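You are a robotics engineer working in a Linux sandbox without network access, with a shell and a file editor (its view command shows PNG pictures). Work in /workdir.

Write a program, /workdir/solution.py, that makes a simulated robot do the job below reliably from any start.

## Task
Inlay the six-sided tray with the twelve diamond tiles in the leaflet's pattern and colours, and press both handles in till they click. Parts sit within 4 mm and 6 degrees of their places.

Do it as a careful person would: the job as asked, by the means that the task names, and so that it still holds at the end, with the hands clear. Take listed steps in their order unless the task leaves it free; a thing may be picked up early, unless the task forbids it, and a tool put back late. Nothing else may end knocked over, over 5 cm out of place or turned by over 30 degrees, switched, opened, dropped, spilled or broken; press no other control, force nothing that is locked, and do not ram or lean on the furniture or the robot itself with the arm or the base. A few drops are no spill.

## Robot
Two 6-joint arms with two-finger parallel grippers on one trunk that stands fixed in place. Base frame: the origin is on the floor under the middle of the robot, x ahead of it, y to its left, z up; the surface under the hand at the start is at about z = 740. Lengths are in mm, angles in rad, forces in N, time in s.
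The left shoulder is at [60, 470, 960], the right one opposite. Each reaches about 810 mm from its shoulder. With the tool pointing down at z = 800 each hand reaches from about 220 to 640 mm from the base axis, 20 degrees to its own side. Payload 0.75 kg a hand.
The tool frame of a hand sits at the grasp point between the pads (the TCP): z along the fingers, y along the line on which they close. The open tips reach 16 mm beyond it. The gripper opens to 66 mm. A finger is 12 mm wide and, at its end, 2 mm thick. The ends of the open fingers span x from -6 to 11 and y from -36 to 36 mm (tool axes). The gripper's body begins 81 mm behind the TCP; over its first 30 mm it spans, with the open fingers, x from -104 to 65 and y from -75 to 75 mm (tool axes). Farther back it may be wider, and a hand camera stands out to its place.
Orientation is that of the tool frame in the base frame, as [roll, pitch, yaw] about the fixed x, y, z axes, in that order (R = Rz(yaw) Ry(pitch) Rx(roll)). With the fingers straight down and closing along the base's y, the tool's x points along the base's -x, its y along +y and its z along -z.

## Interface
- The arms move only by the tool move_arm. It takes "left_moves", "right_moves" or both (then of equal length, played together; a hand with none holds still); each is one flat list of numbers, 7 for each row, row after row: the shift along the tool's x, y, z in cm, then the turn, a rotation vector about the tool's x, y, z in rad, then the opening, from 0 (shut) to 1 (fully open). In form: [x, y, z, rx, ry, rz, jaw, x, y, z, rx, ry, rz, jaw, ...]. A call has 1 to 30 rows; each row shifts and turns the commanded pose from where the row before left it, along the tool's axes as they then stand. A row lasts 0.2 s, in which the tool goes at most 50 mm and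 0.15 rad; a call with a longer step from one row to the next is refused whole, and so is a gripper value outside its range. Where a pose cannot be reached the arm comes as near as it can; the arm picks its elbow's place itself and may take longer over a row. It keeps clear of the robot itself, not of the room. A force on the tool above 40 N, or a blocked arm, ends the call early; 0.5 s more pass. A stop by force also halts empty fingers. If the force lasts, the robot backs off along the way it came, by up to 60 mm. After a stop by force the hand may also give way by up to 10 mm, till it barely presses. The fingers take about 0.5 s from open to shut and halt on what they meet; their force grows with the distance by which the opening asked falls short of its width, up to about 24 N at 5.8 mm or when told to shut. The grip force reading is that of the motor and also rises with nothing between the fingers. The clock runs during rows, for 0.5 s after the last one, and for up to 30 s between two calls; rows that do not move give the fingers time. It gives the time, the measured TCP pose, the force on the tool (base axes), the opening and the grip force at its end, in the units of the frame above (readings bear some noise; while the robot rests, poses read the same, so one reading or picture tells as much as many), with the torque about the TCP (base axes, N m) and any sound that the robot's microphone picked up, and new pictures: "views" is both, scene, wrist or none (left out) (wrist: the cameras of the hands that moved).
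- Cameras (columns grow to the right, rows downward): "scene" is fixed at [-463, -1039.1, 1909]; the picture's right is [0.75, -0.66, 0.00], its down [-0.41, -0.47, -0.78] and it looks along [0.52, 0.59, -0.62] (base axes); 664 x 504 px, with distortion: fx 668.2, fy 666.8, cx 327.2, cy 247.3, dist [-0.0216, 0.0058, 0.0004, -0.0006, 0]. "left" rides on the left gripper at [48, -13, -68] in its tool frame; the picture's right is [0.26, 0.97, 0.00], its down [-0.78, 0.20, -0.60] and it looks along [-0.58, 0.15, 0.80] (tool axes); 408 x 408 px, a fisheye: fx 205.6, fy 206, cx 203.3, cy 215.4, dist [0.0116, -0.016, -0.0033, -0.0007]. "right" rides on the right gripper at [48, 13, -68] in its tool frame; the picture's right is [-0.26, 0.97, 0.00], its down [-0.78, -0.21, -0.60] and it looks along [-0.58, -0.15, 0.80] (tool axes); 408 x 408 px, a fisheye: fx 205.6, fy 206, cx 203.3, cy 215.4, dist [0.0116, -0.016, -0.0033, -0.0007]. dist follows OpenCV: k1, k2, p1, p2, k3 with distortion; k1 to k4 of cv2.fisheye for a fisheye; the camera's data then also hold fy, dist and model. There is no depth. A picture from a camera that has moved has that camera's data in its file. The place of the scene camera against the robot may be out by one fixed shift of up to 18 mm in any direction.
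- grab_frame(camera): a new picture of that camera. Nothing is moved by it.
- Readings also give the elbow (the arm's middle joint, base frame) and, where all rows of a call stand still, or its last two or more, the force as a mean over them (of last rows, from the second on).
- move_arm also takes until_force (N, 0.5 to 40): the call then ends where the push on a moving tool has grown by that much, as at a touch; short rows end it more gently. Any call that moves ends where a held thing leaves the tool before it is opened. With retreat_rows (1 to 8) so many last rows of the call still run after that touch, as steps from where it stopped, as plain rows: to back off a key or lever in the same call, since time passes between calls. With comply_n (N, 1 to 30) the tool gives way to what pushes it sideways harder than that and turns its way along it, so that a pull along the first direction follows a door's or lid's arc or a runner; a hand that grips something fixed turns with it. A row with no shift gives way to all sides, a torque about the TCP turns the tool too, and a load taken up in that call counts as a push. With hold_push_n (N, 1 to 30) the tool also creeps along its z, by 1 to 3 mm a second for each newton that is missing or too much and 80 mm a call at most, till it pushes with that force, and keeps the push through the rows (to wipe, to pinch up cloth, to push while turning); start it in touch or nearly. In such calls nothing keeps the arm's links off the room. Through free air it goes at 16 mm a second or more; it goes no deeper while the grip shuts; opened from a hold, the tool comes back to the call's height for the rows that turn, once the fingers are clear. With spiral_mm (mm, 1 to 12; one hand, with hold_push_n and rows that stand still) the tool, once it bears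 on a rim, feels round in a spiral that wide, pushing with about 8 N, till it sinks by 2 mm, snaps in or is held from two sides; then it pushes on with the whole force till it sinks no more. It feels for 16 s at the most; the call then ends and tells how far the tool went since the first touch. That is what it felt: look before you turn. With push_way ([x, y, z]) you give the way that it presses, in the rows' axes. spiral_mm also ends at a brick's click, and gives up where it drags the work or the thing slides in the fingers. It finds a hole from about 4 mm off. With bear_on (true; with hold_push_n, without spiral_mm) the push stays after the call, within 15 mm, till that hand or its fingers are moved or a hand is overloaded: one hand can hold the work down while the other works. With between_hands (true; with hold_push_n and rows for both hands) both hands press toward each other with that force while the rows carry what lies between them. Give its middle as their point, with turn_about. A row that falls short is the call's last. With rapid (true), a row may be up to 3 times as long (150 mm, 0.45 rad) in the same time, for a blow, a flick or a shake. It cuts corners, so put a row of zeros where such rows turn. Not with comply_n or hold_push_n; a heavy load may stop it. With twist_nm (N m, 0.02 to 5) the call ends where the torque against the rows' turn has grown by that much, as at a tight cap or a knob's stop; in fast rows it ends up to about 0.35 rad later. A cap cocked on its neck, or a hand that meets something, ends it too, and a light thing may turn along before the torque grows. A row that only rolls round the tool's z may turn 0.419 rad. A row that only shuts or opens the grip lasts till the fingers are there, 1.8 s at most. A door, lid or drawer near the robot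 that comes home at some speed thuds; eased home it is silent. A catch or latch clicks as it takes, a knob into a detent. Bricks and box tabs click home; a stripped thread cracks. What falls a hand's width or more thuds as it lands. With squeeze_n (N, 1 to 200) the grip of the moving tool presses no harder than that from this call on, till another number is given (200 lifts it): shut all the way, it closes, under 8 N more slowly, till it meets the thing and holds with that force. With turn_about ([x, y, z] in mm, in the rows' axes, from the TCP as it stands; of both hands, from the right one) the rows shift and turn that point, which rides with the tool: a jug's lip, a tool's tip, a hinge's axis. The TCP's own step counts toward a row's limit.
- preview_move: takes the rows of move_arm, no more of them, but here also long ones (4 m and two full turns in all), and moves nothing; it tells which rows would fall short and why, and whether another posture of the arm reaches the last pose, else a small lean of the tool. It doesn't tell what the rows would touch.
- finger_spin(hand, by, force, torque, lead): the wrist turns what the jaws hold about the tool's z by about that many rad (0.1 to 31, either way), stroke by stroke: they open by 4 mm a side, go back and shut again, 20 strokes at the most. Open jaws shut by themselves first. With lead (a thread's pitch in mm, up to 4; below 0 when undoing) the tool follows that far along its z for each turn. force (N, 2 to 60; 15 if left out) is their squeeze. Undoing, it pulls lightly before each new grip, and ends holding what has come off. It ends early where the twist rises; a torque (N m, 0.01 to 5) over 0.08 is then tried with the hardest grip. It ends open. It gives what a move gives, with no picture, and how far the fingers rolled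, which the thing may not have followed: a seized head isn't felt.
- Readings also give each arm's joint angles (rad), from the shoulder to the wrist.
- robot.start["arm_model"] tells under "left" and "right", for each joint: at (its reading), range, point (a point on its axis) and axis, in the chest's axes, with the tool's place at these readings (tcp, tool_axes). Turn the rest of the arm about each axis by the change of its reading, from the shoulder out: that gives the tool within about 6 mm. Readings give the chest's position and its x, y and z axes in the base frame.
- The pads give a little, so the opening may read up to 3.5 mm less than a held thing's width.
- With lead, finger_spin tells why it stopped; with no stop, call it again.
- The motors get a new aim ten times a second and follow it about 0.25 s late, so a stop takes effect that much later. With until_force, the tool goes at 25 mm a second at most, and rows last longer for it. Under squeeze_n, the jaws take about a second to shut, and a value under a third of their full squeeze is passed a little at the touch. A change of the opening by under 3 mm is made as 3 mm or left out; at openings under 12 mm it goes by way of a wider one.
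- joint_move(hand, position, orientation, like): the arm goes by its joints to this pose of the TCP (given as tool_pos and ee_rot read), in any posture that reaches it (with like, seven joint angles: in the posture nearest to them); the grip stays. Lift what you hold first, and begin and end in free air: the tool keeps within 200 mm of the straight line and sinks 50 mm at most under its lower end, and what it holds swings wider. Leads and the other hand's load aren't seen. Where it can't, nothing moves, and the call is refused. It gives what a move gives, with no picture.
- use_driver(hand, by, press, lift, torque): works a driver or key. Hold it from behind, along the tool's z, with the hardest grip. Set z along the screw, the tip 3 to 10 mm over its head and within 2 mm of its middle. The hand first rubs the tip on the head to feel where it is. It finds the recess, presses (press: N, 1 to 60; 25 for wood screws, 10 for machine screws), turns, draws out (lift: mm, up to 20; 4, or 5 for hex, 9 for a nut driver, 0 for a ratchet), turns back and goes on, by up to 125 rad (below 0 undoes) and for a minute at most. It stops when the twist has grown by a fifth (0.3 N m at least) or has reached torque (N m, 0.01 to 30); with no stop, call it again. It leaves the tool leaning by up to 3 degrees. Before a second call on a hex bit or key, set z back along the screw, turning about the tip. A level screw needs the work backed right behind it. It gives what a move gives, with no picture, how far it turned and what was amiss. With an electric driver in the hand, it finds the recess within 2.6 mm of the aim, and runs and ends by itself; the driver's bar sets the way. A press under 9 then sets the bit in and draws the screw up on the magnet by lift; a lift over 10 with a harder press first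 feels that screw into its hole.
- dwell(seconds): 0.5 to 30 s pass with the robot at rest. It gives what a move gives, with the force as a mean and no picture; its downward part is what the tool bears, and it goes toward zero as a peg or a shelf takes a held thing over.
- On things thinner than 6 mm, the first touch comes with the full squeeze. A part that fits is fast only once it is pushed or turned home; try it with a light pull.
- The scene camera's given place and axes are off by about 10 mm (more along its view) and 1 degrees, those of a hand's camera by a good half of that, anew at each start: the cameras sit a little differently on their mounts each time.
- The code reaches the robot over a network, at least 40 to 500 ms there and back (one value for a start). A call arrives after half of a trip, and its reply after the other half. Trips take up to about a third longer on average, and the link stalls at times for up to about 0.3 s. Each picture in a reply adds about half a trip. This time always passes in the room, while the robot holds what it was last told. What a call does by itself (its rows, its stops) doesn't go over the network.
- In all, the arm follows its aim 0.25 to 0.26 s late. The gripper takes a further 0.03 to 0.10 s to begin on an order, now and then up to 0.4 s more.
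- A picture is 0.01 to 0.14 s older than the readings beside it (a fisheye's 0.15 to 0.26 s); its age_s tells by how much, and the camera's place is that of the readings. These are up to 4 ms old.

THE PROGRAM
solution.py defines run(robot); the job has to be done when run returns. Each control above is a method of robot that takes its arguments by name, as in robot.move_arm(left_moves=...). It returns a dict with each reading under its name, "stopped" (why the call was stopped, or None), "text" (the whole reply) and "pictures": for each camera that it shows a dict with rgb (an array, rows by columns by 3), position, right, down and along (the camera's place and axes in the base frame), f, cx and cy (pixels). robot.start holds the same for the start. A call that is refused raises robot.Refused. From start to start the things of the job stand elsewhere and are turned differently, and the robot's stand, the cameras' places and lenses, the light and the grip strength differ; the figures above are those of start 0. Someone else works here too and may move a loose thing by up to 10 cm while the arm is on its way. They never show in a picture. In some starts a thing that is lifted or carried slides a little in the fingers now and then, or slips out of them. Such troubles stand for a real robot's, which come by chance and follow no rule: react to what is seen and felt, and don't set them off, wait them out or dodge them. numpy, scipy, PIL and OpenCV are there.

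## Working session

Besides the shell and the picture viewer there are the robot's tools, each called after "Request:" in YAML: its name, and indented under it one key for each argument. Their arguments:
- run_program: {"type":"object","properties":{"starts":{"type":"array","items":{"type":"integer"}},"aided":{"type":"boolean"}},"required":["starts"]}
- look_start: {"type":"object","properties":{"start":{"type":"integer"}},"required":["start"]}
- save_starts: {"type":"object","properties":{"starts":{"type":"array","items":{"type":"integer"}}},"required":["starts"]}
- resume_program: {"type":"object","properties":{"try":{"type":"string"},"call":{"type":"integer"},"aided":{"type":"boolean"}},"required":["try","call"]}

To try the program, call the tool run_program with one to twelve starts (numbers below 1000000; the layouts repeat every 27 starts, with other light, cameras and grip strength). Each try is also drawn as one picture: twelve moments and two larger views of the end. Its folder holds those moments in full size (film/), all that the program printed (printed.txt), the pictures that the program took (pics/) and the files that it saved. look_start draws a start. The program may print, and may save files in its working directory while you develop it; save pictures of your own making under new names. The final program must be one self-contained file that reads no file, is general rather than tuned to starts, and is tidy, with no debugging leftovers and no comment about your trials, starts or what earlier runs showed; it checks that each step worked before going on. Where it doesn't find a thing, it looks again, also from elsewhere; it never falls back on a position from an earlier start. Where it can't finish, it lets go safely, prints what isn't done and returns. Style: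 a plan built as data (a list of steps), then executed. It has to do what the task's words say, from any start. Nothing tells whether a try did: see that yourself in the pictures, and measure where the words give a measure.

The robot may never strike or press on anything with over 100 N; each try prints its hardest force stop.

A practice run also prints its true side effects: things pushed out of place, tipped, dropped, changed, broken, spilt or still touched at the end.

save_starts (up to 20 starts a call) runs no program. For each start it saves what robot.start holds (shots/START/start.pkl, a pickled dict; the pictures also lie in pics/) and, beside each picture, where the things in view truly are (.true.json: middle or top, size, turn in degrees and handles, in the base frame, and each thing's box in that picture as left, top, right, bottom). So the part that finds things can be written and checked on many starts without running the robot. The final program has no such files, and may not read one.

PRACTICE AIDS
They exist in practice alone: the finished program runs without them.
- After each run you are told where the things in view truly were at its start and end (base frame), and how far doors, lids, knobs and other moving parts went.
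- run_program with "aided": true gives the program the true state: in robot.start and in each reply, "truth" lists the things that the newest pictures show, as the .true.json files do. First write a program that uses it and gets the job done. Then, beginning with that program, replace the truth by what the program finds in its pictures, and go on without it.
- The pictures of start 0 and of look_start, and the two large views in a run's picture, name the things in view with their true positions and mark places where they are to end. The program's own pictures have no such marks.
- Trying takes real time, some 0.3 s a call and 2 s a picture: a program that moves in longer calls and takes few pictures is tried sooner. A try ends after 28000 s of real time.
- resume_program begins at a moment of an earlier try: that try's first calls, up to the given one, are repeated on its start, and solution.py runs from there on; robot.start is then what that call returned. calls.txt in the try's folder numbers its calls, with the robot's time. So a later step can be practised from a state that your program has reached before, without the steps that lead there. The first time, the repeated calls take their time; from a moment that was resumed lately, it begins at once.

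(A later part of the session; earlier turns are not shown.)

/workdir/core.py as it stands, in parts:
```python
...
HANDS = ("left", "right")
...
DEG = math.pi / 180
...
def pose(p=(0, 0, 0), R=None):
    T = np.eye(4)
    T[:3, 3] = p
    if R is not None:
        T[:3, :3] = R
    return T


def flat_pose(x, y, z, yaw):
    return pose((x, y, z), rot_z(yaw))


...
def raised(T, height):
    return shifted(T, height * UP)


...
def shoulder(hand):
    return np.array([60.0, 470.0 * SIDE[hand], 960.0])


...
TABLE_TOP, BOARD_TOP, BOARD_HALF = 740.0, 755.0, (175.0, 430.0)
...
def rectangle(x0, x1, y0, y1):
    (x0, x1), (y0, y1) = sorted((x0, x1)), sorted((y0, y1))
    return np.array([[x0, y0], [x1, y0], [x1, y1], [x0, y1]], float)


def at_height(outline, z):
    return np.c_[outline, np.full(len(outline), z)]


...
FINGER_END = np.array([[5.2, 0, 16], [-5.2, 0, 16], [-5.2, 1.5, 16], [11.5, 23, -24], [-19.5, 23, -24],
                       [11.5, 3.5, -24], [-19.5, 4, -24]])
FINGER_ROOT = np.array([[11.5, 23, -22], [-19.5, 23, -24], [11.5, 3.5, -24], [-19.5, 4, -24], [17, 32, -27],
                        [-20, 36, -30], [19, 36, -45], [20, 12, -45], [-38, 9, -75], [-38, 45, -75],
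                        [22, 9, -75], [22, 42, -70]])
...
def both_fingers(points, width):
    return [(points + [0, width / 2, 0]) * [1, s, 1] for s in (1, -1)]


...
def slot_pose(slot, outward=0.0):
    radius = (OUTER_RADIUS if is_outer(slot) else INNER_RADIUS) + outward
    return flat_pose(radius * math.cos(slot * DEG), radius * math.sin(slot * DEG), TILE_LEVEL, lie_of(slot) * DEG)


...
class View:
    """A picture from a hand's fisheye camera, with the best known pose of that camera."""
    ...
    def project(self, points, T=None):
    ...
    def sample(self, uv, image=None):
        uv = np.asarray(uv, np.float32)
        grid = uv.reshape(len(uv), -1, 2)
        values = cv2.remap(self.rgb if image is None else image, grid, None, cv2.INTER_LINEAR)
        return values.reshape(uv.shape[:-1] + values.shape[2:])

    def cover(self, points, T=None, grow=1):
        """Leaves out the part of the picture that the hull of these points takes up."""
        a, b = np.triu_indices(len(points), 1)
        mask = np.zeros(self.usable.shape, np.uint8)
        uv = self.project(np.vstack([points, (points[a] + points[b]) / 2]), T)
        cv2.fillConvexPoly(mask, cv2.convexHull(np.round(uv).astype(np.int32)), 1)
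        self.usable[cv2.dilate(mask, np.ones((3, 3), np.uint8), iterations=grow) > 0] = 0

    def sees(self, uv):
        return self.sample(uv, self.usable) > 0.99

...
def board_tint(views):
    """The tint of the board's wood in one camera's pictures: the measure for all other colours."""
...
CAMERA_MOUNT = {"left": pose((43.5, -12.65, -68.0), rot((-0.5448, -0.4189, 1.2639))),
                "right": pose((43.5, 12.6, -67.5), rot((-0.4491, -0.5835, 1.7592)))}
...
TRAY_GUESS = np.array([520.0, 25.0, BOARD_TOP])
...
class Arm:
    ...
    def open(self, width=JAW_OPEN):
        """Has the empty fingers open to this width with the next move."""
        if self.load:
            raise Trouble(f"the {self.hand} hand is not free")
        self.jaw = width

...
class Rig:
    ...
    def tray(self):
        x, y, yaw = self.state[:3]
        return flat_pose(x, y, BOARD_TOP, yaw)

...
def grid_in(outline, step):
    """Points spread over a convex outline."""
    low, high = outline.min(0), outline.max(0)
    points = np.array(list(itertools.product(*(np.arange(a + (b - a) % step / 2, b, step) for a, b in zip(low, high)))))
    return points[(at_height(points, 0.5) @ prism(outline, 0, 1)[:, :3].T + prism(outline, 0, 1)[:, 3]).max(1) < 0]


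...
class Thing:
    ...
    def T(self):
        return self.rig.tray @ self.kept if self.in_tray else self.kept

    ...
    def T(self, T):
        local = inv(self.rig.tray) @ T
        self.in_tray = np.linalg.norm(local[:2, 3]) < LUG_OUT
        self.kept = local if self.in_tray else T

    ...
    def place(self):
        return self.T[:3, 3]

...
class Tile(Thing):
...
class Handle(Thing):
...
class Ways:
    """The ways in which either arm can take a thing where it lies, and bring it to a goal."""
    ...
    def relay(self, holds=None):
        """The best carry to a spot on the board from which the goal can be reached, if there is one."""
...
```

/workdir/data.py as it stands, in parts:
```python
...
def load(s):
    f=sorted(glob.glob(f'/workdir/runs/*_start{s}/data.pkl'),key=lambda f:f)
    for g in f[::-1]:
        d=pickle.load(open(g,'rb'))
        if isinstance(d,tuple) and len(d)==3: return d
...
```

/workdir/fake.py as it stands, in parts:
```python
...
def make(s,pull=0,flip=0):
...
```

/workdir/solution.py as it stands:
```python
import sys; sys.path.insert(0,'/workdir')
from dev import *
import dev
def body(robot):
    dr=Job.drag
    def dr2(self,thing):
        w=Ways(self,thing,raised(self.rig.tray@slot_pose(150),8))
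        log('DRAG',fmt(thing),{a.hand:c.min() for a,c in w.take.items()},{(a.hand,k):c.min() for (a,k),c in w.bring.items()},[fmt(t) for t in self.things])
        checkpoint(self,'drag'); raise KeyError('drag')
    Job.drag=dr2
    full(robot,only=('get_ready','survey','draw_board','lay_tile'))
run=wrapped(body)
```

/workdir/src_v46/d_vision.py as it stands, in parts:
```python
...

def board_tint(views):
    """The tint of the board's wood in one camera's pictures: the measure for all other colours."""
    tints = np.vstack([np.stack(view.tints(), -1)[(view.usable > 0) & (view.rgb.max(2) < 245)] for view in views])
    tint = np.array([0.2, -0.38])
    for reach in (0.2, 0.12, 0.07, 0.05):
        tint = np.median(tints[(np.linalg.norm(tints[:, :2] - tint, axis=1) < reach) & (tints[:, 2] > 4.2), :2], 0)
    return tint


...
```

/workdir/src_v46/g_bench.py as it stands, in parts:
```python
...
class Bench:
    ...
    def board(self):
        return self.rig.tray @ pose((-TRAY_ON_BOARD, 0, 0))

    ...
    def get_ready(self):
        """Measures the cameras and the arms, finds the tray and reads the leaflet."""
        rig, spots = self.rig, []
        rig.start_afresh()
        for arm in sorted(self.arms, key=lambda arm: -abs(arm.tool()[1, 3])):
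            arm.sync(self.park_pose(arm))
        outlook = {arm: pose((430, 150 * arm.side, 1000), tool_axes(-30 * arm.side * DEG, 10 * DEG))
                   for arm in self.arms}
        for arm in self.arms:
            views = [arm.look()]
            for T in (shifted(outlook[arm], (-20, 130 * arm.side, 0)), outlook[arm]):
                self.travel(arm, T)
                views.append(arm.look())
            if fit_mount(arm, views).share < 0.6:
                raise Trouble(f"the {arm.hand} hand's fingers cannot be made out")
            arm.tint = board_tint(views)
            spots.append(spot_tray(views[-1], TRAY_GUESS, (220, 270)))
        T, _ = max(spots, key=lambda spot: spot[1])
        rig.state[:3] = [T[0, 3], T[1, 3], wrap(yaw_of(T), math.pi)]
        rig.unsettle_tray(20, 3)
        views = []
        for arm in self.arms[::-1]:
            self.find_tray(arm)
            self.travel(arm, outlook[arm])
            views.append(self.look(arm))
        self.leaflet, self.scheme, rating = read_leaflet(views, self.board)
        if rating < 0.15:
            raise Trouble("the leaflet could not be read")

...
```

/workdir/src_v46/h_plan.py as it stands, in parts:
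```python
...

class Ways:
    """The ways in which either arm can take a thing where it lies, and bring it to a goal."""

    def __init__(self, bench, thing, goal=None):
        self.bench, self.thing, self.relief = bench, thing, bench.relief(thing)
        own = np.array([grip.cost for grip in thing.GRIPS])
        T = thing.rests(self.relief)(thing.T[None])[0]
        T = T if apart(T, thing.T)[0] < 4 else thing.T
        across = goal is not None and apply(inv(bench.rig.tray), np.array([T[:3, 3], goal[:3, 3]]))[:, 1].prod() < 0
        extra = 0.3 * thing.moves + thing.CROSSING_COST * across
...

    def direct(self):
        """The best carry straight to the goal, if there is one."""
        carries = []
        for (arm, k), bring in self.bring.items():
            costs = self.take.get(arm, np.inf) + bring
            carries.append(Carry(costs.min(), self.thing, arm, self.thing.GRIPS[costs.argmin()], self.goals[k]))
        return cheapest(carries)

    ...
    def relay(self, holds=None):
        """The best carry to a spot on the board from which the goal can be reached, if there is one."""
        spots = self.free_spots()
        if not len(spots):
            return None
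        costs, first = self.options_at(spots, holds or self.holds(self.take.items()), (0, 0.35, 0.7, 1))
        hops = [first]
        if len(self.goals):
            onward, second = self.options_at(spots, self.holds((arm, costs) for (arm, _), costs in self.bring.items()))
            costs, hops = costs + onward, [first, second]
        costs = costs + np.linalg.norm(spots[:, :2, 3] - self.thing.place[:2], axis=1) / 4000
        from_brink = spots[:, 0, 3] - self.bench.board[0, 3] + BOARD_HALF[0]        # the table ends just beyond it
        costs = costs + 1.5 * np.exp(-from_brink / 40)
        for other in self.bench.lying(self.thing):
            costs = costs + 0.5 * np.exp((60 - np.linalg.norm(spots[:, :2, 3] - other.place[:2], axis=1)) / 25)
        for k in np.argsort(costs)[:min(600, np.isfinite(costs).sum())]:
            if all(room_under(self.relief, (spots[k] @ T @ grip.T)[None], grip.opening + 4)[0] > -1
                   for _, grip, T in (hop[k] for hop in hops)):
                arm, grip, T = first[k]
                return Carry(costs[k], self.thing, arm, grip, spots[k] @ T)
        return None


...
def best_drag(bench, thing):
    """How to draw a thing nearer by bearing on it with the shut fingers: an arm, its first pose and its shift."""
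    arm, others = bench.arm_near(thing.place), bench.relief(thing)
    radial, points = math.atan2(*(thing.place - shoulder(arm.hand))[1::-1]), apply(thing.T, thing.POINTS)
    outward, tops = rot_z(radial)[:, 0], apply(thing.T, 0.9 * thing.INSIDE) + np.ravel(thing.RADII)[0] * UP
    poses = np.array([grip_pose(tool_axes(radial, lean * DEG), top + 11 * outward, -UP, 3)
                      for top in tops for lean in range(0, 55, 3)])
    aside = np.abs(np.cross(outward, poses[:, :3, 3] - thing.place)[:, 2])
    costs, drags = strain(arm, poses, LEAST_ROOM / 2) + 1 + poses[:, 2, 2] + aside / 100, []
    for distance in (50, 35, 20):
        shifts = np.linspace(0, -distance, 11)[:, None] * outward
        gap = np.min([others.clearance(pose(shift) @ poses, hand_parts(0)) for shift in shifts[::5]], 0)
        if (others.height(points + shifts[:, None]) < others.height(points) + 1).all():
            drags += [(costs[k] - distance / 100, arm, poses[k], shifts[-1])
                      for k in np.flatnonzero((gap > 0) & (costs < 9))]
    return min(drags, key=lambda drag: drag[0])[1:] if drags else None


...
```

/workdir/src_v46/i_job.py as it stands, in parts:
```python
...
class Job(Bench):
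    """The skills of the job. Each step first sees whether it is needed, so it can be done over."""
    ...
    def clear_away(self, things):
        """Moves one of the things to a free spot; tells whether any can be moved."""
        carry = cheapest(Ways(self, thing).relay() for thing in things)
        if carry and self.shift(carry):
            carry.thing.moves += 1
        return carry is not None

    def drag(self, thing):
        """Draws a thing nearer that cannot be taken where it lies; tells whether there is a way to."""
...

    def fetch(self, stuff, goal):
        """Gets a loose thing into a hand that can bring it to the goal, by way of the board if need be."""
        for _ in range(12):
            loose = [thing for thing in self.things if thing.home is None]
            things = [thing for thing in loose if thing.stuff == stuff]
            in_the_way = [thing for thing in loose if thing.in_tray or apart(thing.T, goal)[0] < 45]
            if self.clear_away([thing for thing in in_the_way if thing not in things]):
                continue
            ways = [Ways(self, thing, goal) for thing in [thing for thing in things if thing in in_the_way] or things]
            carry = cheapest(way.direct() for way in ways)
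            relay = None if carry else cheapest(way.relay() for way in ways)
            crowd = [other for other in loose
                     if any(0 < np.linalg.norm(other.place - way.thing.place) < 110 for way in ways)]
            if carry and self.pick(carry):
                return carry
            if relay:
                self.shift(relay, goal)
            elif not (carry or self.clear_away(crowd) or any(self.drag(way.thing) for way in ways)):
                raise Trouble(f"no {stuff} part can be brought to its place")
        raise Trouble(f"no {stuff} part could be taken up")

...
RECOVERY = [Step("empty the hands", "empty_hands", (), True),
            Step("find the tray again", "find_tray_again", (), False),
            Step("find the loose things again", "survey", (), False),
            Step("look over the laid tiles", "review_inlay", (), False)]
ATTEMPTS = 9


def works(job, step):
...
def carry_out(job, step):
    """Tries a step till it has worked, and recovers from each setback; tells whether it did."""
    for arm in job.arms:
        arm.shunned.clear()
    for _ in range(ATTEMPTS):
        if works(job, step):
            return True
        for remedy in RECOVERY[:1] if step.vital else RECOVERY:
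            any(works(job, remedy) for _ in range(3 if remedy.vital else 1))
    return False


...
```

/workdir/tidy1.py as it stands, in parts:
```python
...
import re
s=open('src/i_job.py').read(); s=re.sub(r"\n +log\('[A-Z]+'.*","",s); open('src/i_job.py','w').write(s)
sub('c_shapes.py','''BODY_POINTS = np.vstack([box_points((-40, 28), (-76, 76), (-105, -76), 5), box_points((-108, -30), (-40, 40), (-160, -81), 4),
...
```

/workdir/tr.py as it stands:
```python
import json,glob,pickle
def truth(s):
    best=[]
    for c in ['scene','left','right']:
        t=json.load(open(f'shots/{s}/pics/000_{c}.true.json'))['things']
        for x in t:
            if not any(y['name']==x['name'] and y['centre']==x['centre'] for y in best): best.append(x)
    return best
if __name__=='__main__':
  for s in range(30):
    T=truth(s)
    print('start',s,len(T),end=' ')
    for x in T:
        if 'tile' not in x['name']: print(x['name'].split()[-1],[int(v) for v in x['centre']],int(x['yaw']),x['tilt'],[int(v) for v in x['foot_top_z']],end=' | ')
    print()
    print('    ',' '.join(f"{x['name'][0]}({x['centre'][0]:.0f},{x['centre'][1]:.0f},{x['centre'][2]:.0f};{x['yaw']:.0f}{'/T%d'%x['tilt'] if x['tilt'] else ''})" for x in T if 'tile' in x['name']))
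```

```bash
cd /workdir && cp core.py solution.py; grep -n "relay\|> lay_tile\|> put_down\|! " runs/050_start224/log.txt | cut -c1-200 | tail -32; cat > t37.py <<'E'
from fake import *
import glob
s=int(sorted(glob.glob('shots/*'))[0].split('/')[-1]); j=make(s); j.things=[]; j.rig.state[:3]=[478,80,0]
t=Tile(j.rig,'blue',flat_pose(316,-277,767,-121*DEG))
for x in (330,350,370):
  for y in (-90,-60,-30,0):
    out=[]
    for yaw in (60,90,107,120):
        h=Handle(j.rig,'brass',flat_pose(x,y,755,yaw*DEG)@Handle.LYING); j.things=[t,h]
        w=Ways(j,t,raised(j.rig.tray@slot_pose(150),8)); r=w.relay()
        out.append(None if r is None else (round(float(r.cost),2),r.goal[:2,3].round().tolist()))
    print(x,y,out)
E
python t37.py
```

```text
31:122   < relay  = <4.71 brass(768.8,-269.6,747.8 y92.5 t53.4) R w14/26 c2.00 tool-tilt43 ->(475.8,-48.0,761.1 y164.6 t61.0)> 
40:139   > put_down  R None
41:139    < relay  = <2.49 brass(767.1,-269.7,787.2 y92.3 t51.8) R w13/21.7 c0.00 tool-tilt43 ->(475.8,-48.0,761.1 y104.6 t60.6)> 
86:341 > lay_tile  60
121:393 > lay_tile  -60
169:469 > lay_tile  180
202:529 > lay_tile  0
235:584 > lay_tile  120
272:640 > lay_tile  -120
306:685 > lay_tile  30
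340:732 > lay_tile  -30
383:782 > lay_tile  90
404:813    < relay  = None 
405:813    < relay  = <1.77 cream(556.3,-126.0,767.0 y-17.0 t0.0) R w48/60 c0.30 tool-tilt30 ->(319.3,151.4,767.0 y44.5 t0.0)> 
416:840    > put_down  R (479.0,118.7,783.0 y89.5 t0.0)
417:840     < relay  = <1.31 cream(553.9,-125.8,808.9 y-17.3 t0.3) R w47/55.7 c0.00 tool-tilt30 ->(319.4,151.1,767.0 y44.5 t0.0)> 
452:910 > lay_tile  -90
503:991 > lay_tile  150
551:1075    < relay  = <1.69 blue(331.8,-288.3,767.0 y60.4 t0.0) R w48/60 c0.01 tool-tilt5 ->(316.9,-148.6,767.0 y89.5 t0.0)> 
560:1101    > put_down  R (436.8,94.7,783.0 y149.5 t0.0)
561:1101     < relay  = <1.57 blue(329.6,-289.5,811.3 y60.8 t0.9) R w47/55.7 c0.00 tool-tilt5 ->(317.0,-148.6,767.0 y89.5 t0.0)> 
646:1223  ! set_tile Trouble('the tile does not go into its slot')
647:1223 ! lay_tile Trouble('the tile does not go into its slot')
649:1225  > put_down  L
650:1225   < relay  = <0.17 blue(437.4,95.8,785.6 y149.2 t0.9) L w47/55.7 c0.00 tool-tilt25 ->(482.0,430.1,767.0 y-120.5 t0.0)> 
681:1318 > lay_tile  150
730:1397 > lay_tile  -150
330 -90 [None, (1.65, [378.0, -80.0]), None, (1.33, [318.0, 0.0])]
330 -60 [(1.37, [378.0, -100.0]), (1.57, [378.0, -80.0]), None, None]
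330 -30 [(1.1, [378.0, -100.0]), (1.1, [378.0, -100.0]), (1.36, [338.0, -120.0]), None]
330 0 [(0.97, [378.0, -80.0]), (0.97, [378.0, -80.0]), (0.98, [378.0, -100.0]), (0.98, [378.0, -100.0])]
350 -90 [None, None, None, None]
350 -60 [None, None, None, None]
350 -30 [(1.18, [378.0, -100.0]), (1.53, [318.0, -120.0]), (1.35, [338.0, -120.0]), None]
350 0 [(1.0, [378.0, -100.0]), (1.0, [378.0, -100.0]), (1.03, [378.0, -100.0]), (1.07, [378.0, -100.0])]
370 -90 [(1.27, [318.0, 0.0]), (1.27, [318.0, 0.0]), (1.27, [318.0, 0.0]), (1.27, [318.0, 0.0])]
370 -60 [None, None, None, None]
370 -30 [(1.33, [338.0, -120.0]), (1.33, [338.0, -120.0]), (1.33, [338.0, -120.0]), (1.42, [318.0, -120.0])]
370 0 [(1.01, [378.0, -100.0]), (1.08, [378.0, -100.0]), (1.08, [378.0, -100.0]), (1.08, [378.0, -100.0])]
```

```bash
cd /workdir && cat > t38.py <<'E'
import glob,json,types,cv2,numpy as np
from core import *
def views_of(run,hand):
    fs=sorted(glob.glob(f'{run}/pics/*_{hand}.png'),key=lambda f:int(f.split('/')[-1].split('_')[0]))[1:4]
    out=[]
    for f in fs:
        d=json.load(open(f[:-3]+'json')); d['rgb']=cv2.imread(f)[:,:,::-1]
        v=View(d); v.T=pose(d['position'],np.array([d['right'],d['down'],d['along']]).T)
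        v.usable[345:]=0
        for part in both_fingers(FINGER_END,66)+both_fingers(FINGER_ROOT,66): v.cover(part,CAMERA_MOUNT[hand],grow=6)
        out.append(v)
    return out
def new_tint(views,centre=TRAY_GUESS):
    spots=centre+at_height(grid_in(rectangle(-130,130,-350,350),6),0)
    tints=np.vstack([v.sample(uv[v.sees(uv)&(v.sample(uv).max(1)<245)],np.stack(v.tints()[:2],-1)) for v in views for uv in [v.project(spots)]])
    tint=np.median(tints[tints[:,1]<np.median(tints[:,1])],0)
    for reach in (0.12,0.07,0.05):
        tint=np.median(tints[np.linalg.norm(tints-tint,axis=1)<reach],0)
    return tint,(np.linalg.norm(tints-tint,axis=1)<0.07).mean(),len(tints)
if __name__=='__main__':
  D=[]
  for run in sorted(glob.glob('runs/03[4-9]_*')+glob.glob('runs/04[0-8]_*')):
    for hand in HANDS:
        vs=views_of(run,hand)
        if len(vs)<3 or abs(vs[0].T[1,3])<380: continue
        o=board_tint(vs); n,sh,c=new_tint(vs); D.append(np.r_[n-o,sh,c,n])
        if np.linalg.norm(n-o)>0.035 or sh<0.4: print(run,hand,o.round(2),n.round(2),round(sh,2),c)
  D=np.array(D); print(len(D)); print(np.percentile(D,[0,2,10,50,90,98,100],axis=0).round(3))
E
python t38.py
```

```text
runs/036_start115 left [ 0.21 -0.42] [ 0.21 -0.42] 0.34 6772
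runs/040_start208 right [ 0.2  -0.39] [ 0.2  -0.39] 0.36 6025
runs/041_start169 left [ 0.22 -0.43] [ 0.22 -0.43] 0.34 6747
runs/047_start223 left [ 0.21 -0.4 ] [ 0.21 -0.4 ] 0.32 6512
runs/048_start228 left [ 0.21 -0.19] [ 0.39 -0.48] 0.51 6811
219
[[-1.00000e-02 -2.88000e-01  3.20000e-01  2.45600e+03  4.20000e-02
  -4.80000e-01]
 [-5.00000e-03 -9.00000e-03  4.10000e-01  5.07092e+03  1.31000e-01
  -4.60000e-01]
 [-3.00000e-03 -5.00000e-03  4.72000e-01  5.91220e+03  1.62000e-01
  -4.37000e-01]
 [ 0.00000e+00 -1.00000e-03  5.61000e-01  6.08700e+03  2.12000e-01
  -3.75000e-01]
 [ 4.00000e-03  3.00000e-03  6.49000e-01  6.81120e+03  2.57000e-01
  -3.21000e-01]
 [ 8.00000e-03  6.00000e-03  6.90000e-01  6.83528e+03  2.82000e-01
  -2.88000e-01]
 [ 1.74000e-01  1.60000e-02  7.26000e-01  6.86600e+03  3.86000e-01
  -2.33000e-01]]
```

```bash
cd /workdir && python - <<'E'
import re
def sub(f,a,b):
    s=open(f).read(); assert s.count(a)==1,(f,a,s.count(a)); open(f,'w').write(s.replace(a,b))
sub('src/d_vision.py','''def board_tint(views):
    """The tint of the board's wood in one camera's pictures: the measure for all other colours."""
    tints = np.vstack([np.stack(view.tints(), -1)[(view.usable > 0) & (view.rgb.max(2) < 245)] for view in views])
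    tint = np.array([0.2, -0.38])
    for reach in (0.2, 0.12, 0.07, 0.05):
        tint = np.median(tints[(np.linalg.norm(tints[:, :2] - tint, axis=1) < reach) & (tints[:, 2] > 4.2), :2], 0)
    return tint
''','''def board_tint(views, points):
    """The tint of the board's wood, the yellowest wide thing at these points: the measure for all other colours."""
    tints = []
    for view in views:
        uv = view.project(points)
        tints.append(view.sample(uv, np.stack(view.tints()[:2], -1))[view.sees(uv) & (view.sample(uv).max(1) < 245)])
    tints = np.vstack(tints)
    tint = np.median(tints[tints[:, 1] < np.median(tints[:, 1])], 0)
    for reach in (0.12, 0.07, 0.05):
        tint = np.median(tints[np.linalg.norm(tints - tint, axis=1) < reach], 0)
    return tint
''')
sub('src/g_bench.py','arm.tint = board_tint(views)','arm.tint = board_tint(views, TRAY_GUESS + at_height(grid_in(rectangle(-130, 130, -350, 350), 6), 0))')
sub('src/h_plan.py','''class Ways:
''','''def between_hands(places):
    """Whether things at these places take up the room in which one hand can pass a thing to the other."""
    return np.all([np.linalg.norm(places - shoulder(hand), axis=-1) < 760 for hand in HANDS], 0)


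def from_brink(board, places):
    """How far these places are from the board's near edge, at about which the table ends."""
    return places[..., 0] - board[0, 3] + BOARD_HALF[0]


class Ways:
''')
sub('src/h_plan.py','''            costs, hops = costs + onward, [first, second]
''','''            costs, hops = costs + onward, [first, second]
        elif between_hands(self.thing.place):
            costs = costs + 0.6 * between_hands(spots[:, :3, 3])
''')
sub('src/h_plan.py','''        from_brink = spots[:, 0, 3] - self.bench.board[0, 3] + BOARD_HALF[0]        # the table ends just beyond it
        costs = costs + 1.5 * np.exp(-from_brink / 40)
''','''        costs = costs + 1.5 * np.exp(-from_brink(self.bench.board, spots[:, :3, 3]) / 40)
''')
sub('src/h_plan.py','''    def direct(self):
''','''    def can_take(self):
        return any(np.isfinite(costs).any() for costs in self.take.values())

    def direct(self):
''')
sub('src/h_plan.py','''    """How to draw a thing nearer by bearing on it with the shut fingers: an arm, its first pose and its shift."""
''','''    """How to draw a far thing nearer by bearing on it with the shut fingers: an arm, its first pose and its shift."""
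    if from_brink(bench.board, thing.place) < 200:
        return None
''')
sub('src/i_job.py','''            crowd = [other for other in loose
                     if any(0 < np.linalg.norm(other.place - way.thing.place) < 110 for way in ways)]
''','')
sub('src/i_job.py','''            elif not (carry or self.clear_away(crowd) or any(self.drag(way.thing) for way in ways)):
''','''            elif not (carry or self.make_way(ways, loose)):
''')
sub('src/i_job.py','''    def fetch(self, stuff, goal):
''','''    def make_way(self, ways, loose):
        """Clears the room for passing a thing on, or that around it, or draws it nearer; tells whether it could."""
        needed = [way.thing for way in ways]
        between = [other for other in loose if other not in needed and between_hands(other.place)]
        crowd = [other for other in loose
                 if any(0 < np.linalg.norm(other.place - thing.place) < 110 for thing in needed)]
        return (any(way.can_take() for way in ways) and self.clear_away(between)
                or self.clear_away(crowd) or any(self.drag(thing) for thing in needed))

    def fetch(self, stuff, goal):
''')
sub('src/i_job.py','''ATTEMPTS = 9
''','''ATTEMPTS, FAILED_RECOVERIES = 9, 3
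''')
sub('src/i_job.py','''    for _ in range(ATTEMPTS):
        if works(job, step):
            return True
        for remedy in RECOVERY[:1] if step.vital else RECOVERY:
            any(works(job, remedy) for _ in range(3 if remedy.vital else 1))
    return False
''','''    failures = 0
    for _ in range(ATTEMPTS):
        if works(job, step):
            return True
        results = [any(works(job, remedy) for _ in range(3 if remedy.vital else 1))
                   for remedy in (RECOVERY[:1] if step.vital else RECOVERY)]
        failures = 0 if all(results) else failures + 1
        if failures == FAILED_RECOVERIES:
            break
    return False
''')
E
./build.sh; awk 'length>120' core.py; grep -h "> drag" runs/*/log.txt | cut -c1-90 | sort | uniq | head -30; cat > t39.py <<'E'
from fake import *
import glob
s=int(sorted(glob.glob('shots/*'))[0].split('/')[-1]); j=make(s); j.things=[]; j.rig.state[:3]=[478,80,0]
def shift(self,carry,goal=None):
    print('   shift',carry.thing,carry.arm.hand,carry.thing.place.round(),'->',carry.goal[:3,3].round(),round(float(carry.cost),2)); carry.thing.T=carry.goal; return True
Job.shift=shift; Job.pick=lambda self,c: True
for x,y,yaw in ((349,-52,107),(350,-90,60),(370,-60,90),(330,-30,120)):
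    t=Tile(j.rig,'blue',flat_pose(316,-277,767,-121*DEG)); g=Tile(j.rig,'green',flat_pose(530,-246,767,-147*DEG))
    h=Handle(j.rig,'brass',flat_pose(x,y,755,yaw*DEG)@Handle.LYING); j.things=[t,g,h]
    c=j.fetch('blue',raised(j.rig.tray@slot_pose(150),8)); print(x,y,yaw,c.arm.hand,round(float(c.cost),2))
E
python t39.py
```

```text
1190   > drag  brass(719.1,-212.7,747.6 y-90.1 t89.6)
1234   > drag  brass(723.2,-213.0,747.2 y-90.2 t89.0)
1277   > drag  brass(723.1,-210.3,748.8 y-89.6 t88.8)
1281   > drag  brass(737.7,-210.0,747.2 y-83.0 t89.1)
1580   > drag  brass(726.0,-212.1,747.9 y-90.1 t89.0)
1616   > drag  brass(729.2,-211.1,747.3 y-90.7 t89.4)
1649   > drag  brass(733.5,-211.1,747.9 y-90.1 t89.2)
1682   > drag  brass(737.9,-210.4,747.8 y-90.3 t89.4)
1715   > drag  brass(741.5,-210.2,747.7 y-90.4 t89.2)
1749   > drag  brass(743.4,-209.3,748.0 y-89.7 t88.9)
1782   > drag  brass(745.9,-209.0,747.7 y-88.8 t88.7)
2172   > drag  brass(755.6,-204.5,740.2 y105.4 t51.2)
2260   > drag  brass(751.8,-204.9,742.6 y93.4 t51.0)
2435   > drag  brass(745.1,-203.3,749.1 y-87.6 t88.1)
2498   > drag  brass(737.4,-206.0,758.0 y-82.0 t46.5)
2542   > drag  brass(745.1,-204.4,749.2 y-87.0 t89.6)
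   shift handle right [349. -52. 761.] -> [ 438. -160.  761.] 0.36
   shift blue tile right [ 316. -277.  767.] -> [358. -60. 767.] 0.88
349 -52 107 left 0.42
   shift handle right [350. -90. 761.] -> [ 438. -160.  761.] 0.34
   shift blue tile right [ 316. -277.  767.] -> [358. -60. 767.] 0.88
350 -90 60 left 0.42
   shift handle right [370. -60. 761.] -> [ 438. -160.  761.] 0.35
   shift blue tile right [ 316. -277.  767.] -> [358. -60. 767.] 0.88
370 -60 90 left 0.42
   shift handle right [330. -30. 761.] -> [ 438. -160.  761.] 0.37
   shift blue tile right [ 316. -277.  767.] -> [358. -60. 767.] 0.88
330 -30 120 left 0.42
```

```bash
cd /workdir && cp core.py solution.py && cp -r src src_v47
```

```text
(no output)
```

Request:
run_program:
  starts: [228,224,251,278]

```text
start 228: the program ran to its end; ended at 1168 s after 554 calls; force stops 0; side effects: none; picture: runs/051_start228/film.png
truly, at the start (base frame, mm): cream diamond tile middle [326.0, 369.0, 761.0], turned -71.0 degrees; cream diamond tile middle [526.0, -157.0, 761.0], turned -95.0 degrees; cream diamond tile middle [455.0, 469.0, 761.0], turned -100.0 degrees; cream diamond tile middle [452.0, -342.0, 761.0], turned 88.0 degrees; green diamond tile middle [438.0, -157.0, 761.0], turned -95.0 degrees; green diamond tile middle [526.0, 307.0, 761.0], turned -88.0 degrees; green diamond tile middle [536.0, -277.0, 761.0], turned -93.0 degrees; green diamond tile middle [343.0, 495.0, 761.0], turned -155.0 degrees; blue diamond tile middle [549.0, 423.0, 761.0], turned 116.0 degrees; blue diamond tile middle [309.0, -149.0, 761.0], turned 59.0 degrees; blue diamond tile middle [438.0, 307.0, 761.0], turned -86.0 degrees; blue diamond tile middle [363.0, -340.0, 761.0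], turned -76.0 degrees; brass handle middle [656.0, 398.0, 756.0], turned 0.0 degrees; brass handle middle [637.0, -209.0, 778.0], turned 3.0 degrees; six-sided tray middle [495.0, 75.0, 765.0], turned -90.0 degrees; inlay carrying board middle [475.0, 75.0, 753.0], turned -90.0 degrees
truly, at the end (base frame, mm): cream diamond tile middle [581.0, 76.0, 769.0], turned 90.0 degrees; cream diamond tile middle [498.0, 26.0, 769.0], turned -90.0 degrees; cream diamond tile middle [412.0, 74.0, 769.0], turned 90.0 degrees; cream diamond tile middle [497.0, 125.0, 769.0], turned -90.0 degrees; green diamond tile middle [539.0, 2.0, 769.0], turned -150.0 degrees; green diamond tile middle [454.0, 148.0, 769.0], turned -150.0 degrees; green diamond tile middle [454.0, 51.0, 769.0], turned 30.0 degrees; green diamond tile middle [539.0, 100.0, 769.0], turned 30.0 degrees; blue diamond tile middle [538.0, 148.0, 769.0], turned 150.0 degrees; blue diamond tile middle [539.0, 52.0, 769.0], turned 150.0 degrees; blue diamond tile middle [455.0, 2.0, 769.0], turned -29.0 degrees; blue diamond tile middle [453.0, 99.0, 769.0], turned 151.0 degrees; brass handle middle [495.0, 200.0, 789.0], turned 90.0 degrees; brass handle middle [497.0, -49.0, 789.0], turned 90.0 degrees
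Done.

start 224: the program ran to its end; ended at 1755 s after 718 calls; force stops 0; side effects: none; picture: runs/051_start224/film.png
truly, at the start (base frame, mm): cream diamond tile middle [422.0, 341.0, 761.0], turned 74.0 degrees; cream diamond tile middle [661.0, -122.0, 761.0], turned 162.0 degrees; cream diamond tile middle [548.0, 427.0, 761.0], turned -88.0 degrees; cream diamond tile middle [540.0, -275.0, 761.0], turned 83.0 degrees; green diamond tile middle [538.0, -157.0, 761.0], turned -95.0 degrees; green diamond tile middle [626.0, 307.0, 761.0], turned -88.0 degrees; green diamond tile middle [648.0, -246.0, 761.0], turned -147.0 degrees; green diamond tile middle [443.0, 473.0, 761.0], turned -52.0 degrees; blue diamond tile middle [656.0, 498.0, 761.0], turned 87.0 degrees; blue diamond tile middle [434.0, -156.0, 761.0], turned 164.0 degrees; blue diamond tile middle [538.0, 307.0, 761.0], turned -86.0 degrees; blue diamond tile middle [430.0, -283.0, 761.0], turned -121.0 degrees; brass handle middle [680.0, 292.0, 762.0], turned 176.0 degrees; brass handle middle [757.0, -264.0, 756.0], turned 3.0 degrees; inlay carrying board middle [575.0, 75.0, 753.0], turned -90.0 degrees; six-sided tray middle [595.0, 75.0, 765.0], turned -90.0 degrees
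truly, at the end (base frame, mm): cream diamond tile middle [686.0, 77.0, 769.0], turned -88.0 degrees; cream diamond tile middle [604.0, 26.0, 769.0], turned 92.0 degrees; cream diamond tile middle [519.0, 71.0, 769.0], turned 92.0 degrees; cream diamond tile middle [601.0, 122.0, 769.0], turned 92.0 degrees; green diamond tile middle [646.0, 2.0, 769.0], turned -148.0 degrees; green diamond tile middle [643.0, 99.0, 769.0], turned -148.0 degrees; green diamond tile middle [562.0, 48.0, 769.0], turned -148.0 degrees; green diamond tile middle [559.0, 145.0, 769.0], turned 32.0 degrees; blue diamond tile middle [564.0, 0.0, 769.0], turned -28.0 degrees; blue diamond tile middle [645.0, 52.0, 769.0], turned 152.0 degrees; blue diamond tile middle [641.0, 148.0, 769.0], turned -28.0 degrees; blue diamond tile middle [560.0, 96.0, 769.0], turned -28.0 degrees; brass handle middle [599.0, 198.0, 789.0], turned 92.0 degrees; brass handle middle [609.0, -51.0, 789.0], turned -88.0 degrees
lay the tile at 150 degrees: the tile does not lie flat in its slot
lay the tile at 150 degrees: no blue part can be brought to its place
Done.

start 251: the program ran to its end; ended at 1534 s after 663 calls; force stops 0; side effects: none; picture: runs/051_start251/film.png
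truly, at the start (base frame, mm): cream diamond tile middle [422.0, 341.0, 761.0], turned 74.0 degrees; cream diamond tile middle [661.0, -122.0, 761.0], turned 162.0 degrees; cream diamond tile middle [548.0, 427.0, 761.0], turned -88.0 degrees; cream diamond tile middle [540.0, -275.0, 761.0], turned 83.0 degrees; green diamond tile middle [538.0, -157.0, 761.0], turned -95.0 degrees; green diamond tile middle [626.0, 307.0, 761.0], turned -88.0 degrees; green diamond tile middle [648.0, -246.0, 761.0], turned -147.0 degrees; green diamond tile middle [443.0, 473.0, 761.0], turned -52.0 degrees; blue diamond tile middle [656.0, 498.0, 761.0], turned 87.0 degrees; blue diamond tile middle [434.0, -156.0, 761.0], turned 164.0 degrees; blue diamond tile middle [538.0, 307.0, 761.0], turned -86.0 degrees; blue diamond tile middle [430.0, -283.0, 761.0], turned -121.0 degrees; brass handle middle [680.0, 292.0, 762.0], turned 176.0 degrees; brass handle middle [757.0, -264.0, 756.0], turned 3.0 degrees; inlay carrying board middle [575.0, 75.0, 753.0], turned -90.0 degrees; six-sided tray middle [595.0, 75.0, 765.0], turned -90.0 degrees
truly, at the end (base frame, mm): cream diamond tile middle [682.0, 70.0, 769.0], turned -90.0 degrees; cream diamond tile middle [600.0, 119.0, 769.0], turned 90.0 degrees; cream diamond tile middle [516.0, 72.0, 769.0], turned 90.0 degrees; cream diamond tile middle [599.0, 23.0, 769.0], turned -90.0 degrees; green diamond tile middle [639.0, -2.0, 769.0], turned -150.0 degrees; green diamond tile middle [641.0, 95.0, 769.0], turned -150.0 degrees; green diamond tile middle [557.0, 47.0, 769.0], turned -150.0 degrees; green diamond tile middle [558.0, 144.0, 769.0], turned 30.0 degrees; blue diamond tile middle [557.0, -1.0, 769.0],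 turned -30.0 degrees; blue diamond tile middle [640.0, 47.0, 769.0], turned 150.0 degrees; blue diamond tile middle [641.0, 144.0, 769.0], turned -30.0 degrees; blue diamond tile middle [558.0, 96.0, 769.0], turned -30.0 degrees; brass handle middle [602.0, 195.0, 789.0], turned 90.0 degrees; brass handle middle [600.0, -54.0, 789.0], turned -90.0 degrees
Done.

start 278: the program ran to its end; ended at 1777 s after 819 calls; force stops 0; side effects: none; picture: runs/051_start278/film.png
truly, at the start (base frame, mm): cream diamond tile middle [422.0, 341.0, 761.0], turned 74.0 degrees; cream diamond tile middle [661.0, -122.0, 761.0], turned 162.0 degrees; cream diamond tile middle [548.0, 427.0, 761.0], turned -88.0 degrees; cream diamond tile middle [540.0, -275.0, 761.0], turned 83.0 degrees; green diamond tile middle [538.0, -157.0, 761.0], turned -95.0 degrees; green diamond tile middle [626.0, 307.0, 761.0], turned -88.0 degrees; green diamond tile middle [648.0, -246.0, 761.0], turned -147.0 degrees; green diamond tile middle [443.0, 473.0, 761.0], turned -52.0 degrees; blue diamond tile middle [656.0, 498.0, 761.0], turned 87.0 degrees; blue diamond tile middle [434.0, -156.0, 761.0], turned 164.0 degrees; blue diamond tile middle [538.0, 307.0, 761.0], turned -86.0 degrees; blue diamond tile middle [430.0, -283.0, 761.0], turned -121.0 degrees; brass handle middle [680.0, 292.0, 762.0], turned 176.0 degrees; brass handle middle [757.0, -264.0, 756.0], turned 3.0 degrees; inlay carrying board middle [575.0, 75.0, 753.0], turned -90.0 degrees; six-sided tray middle [595.0, 75.0, 765.0], turned -90.0 degrees
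truly, at the end (base frame, mm): cream diamond tile middle [684.0, 74.0, 769.0], turned -90.0 degrees; cream diamond tile middle [602.0, 123.0, 769.0], turned 90.0 degrees; cream diamond tile middle [518.0, 75.0, 769.0], turned 90.0 degrees; cream diamond tile middle [601.0, 26.0, 769.0], turned -90.0 degrees; green diamond tile middle [642.0, 1.0, 769.0], turned -150.0 degrees; green diamond tile middle [643.0, 99.0, 769.0], turned -150.0 degrees; green diamond tile middle [560.0, 50.0, 769.0], turned -150.0 degrees; green diamond tile middle [560.0, 147.0, 769.0], turned 30.0 degrees; blue diamond tile middle [559.0, 2.0, 769.0], turned -30.0 degrees; blue diamond tile middle [642.0, 51.0, 769.0], turned 150.0 degrees; blue diamond tile middle [643.0, 148.0, 769.0], turned -30.0 degrees; blue diamond tile middle [560.0, 99.0, 769.0], turned 150.0 degrees; brass handle middle [604.0, 199.0, 789.0], turned 90.0 degrees; brass handle middle [602.0, -50.0, 789.0], turned -90.0 degrees
lay the tile at 150 degrees: the tile does not go into its slot
Done.
```

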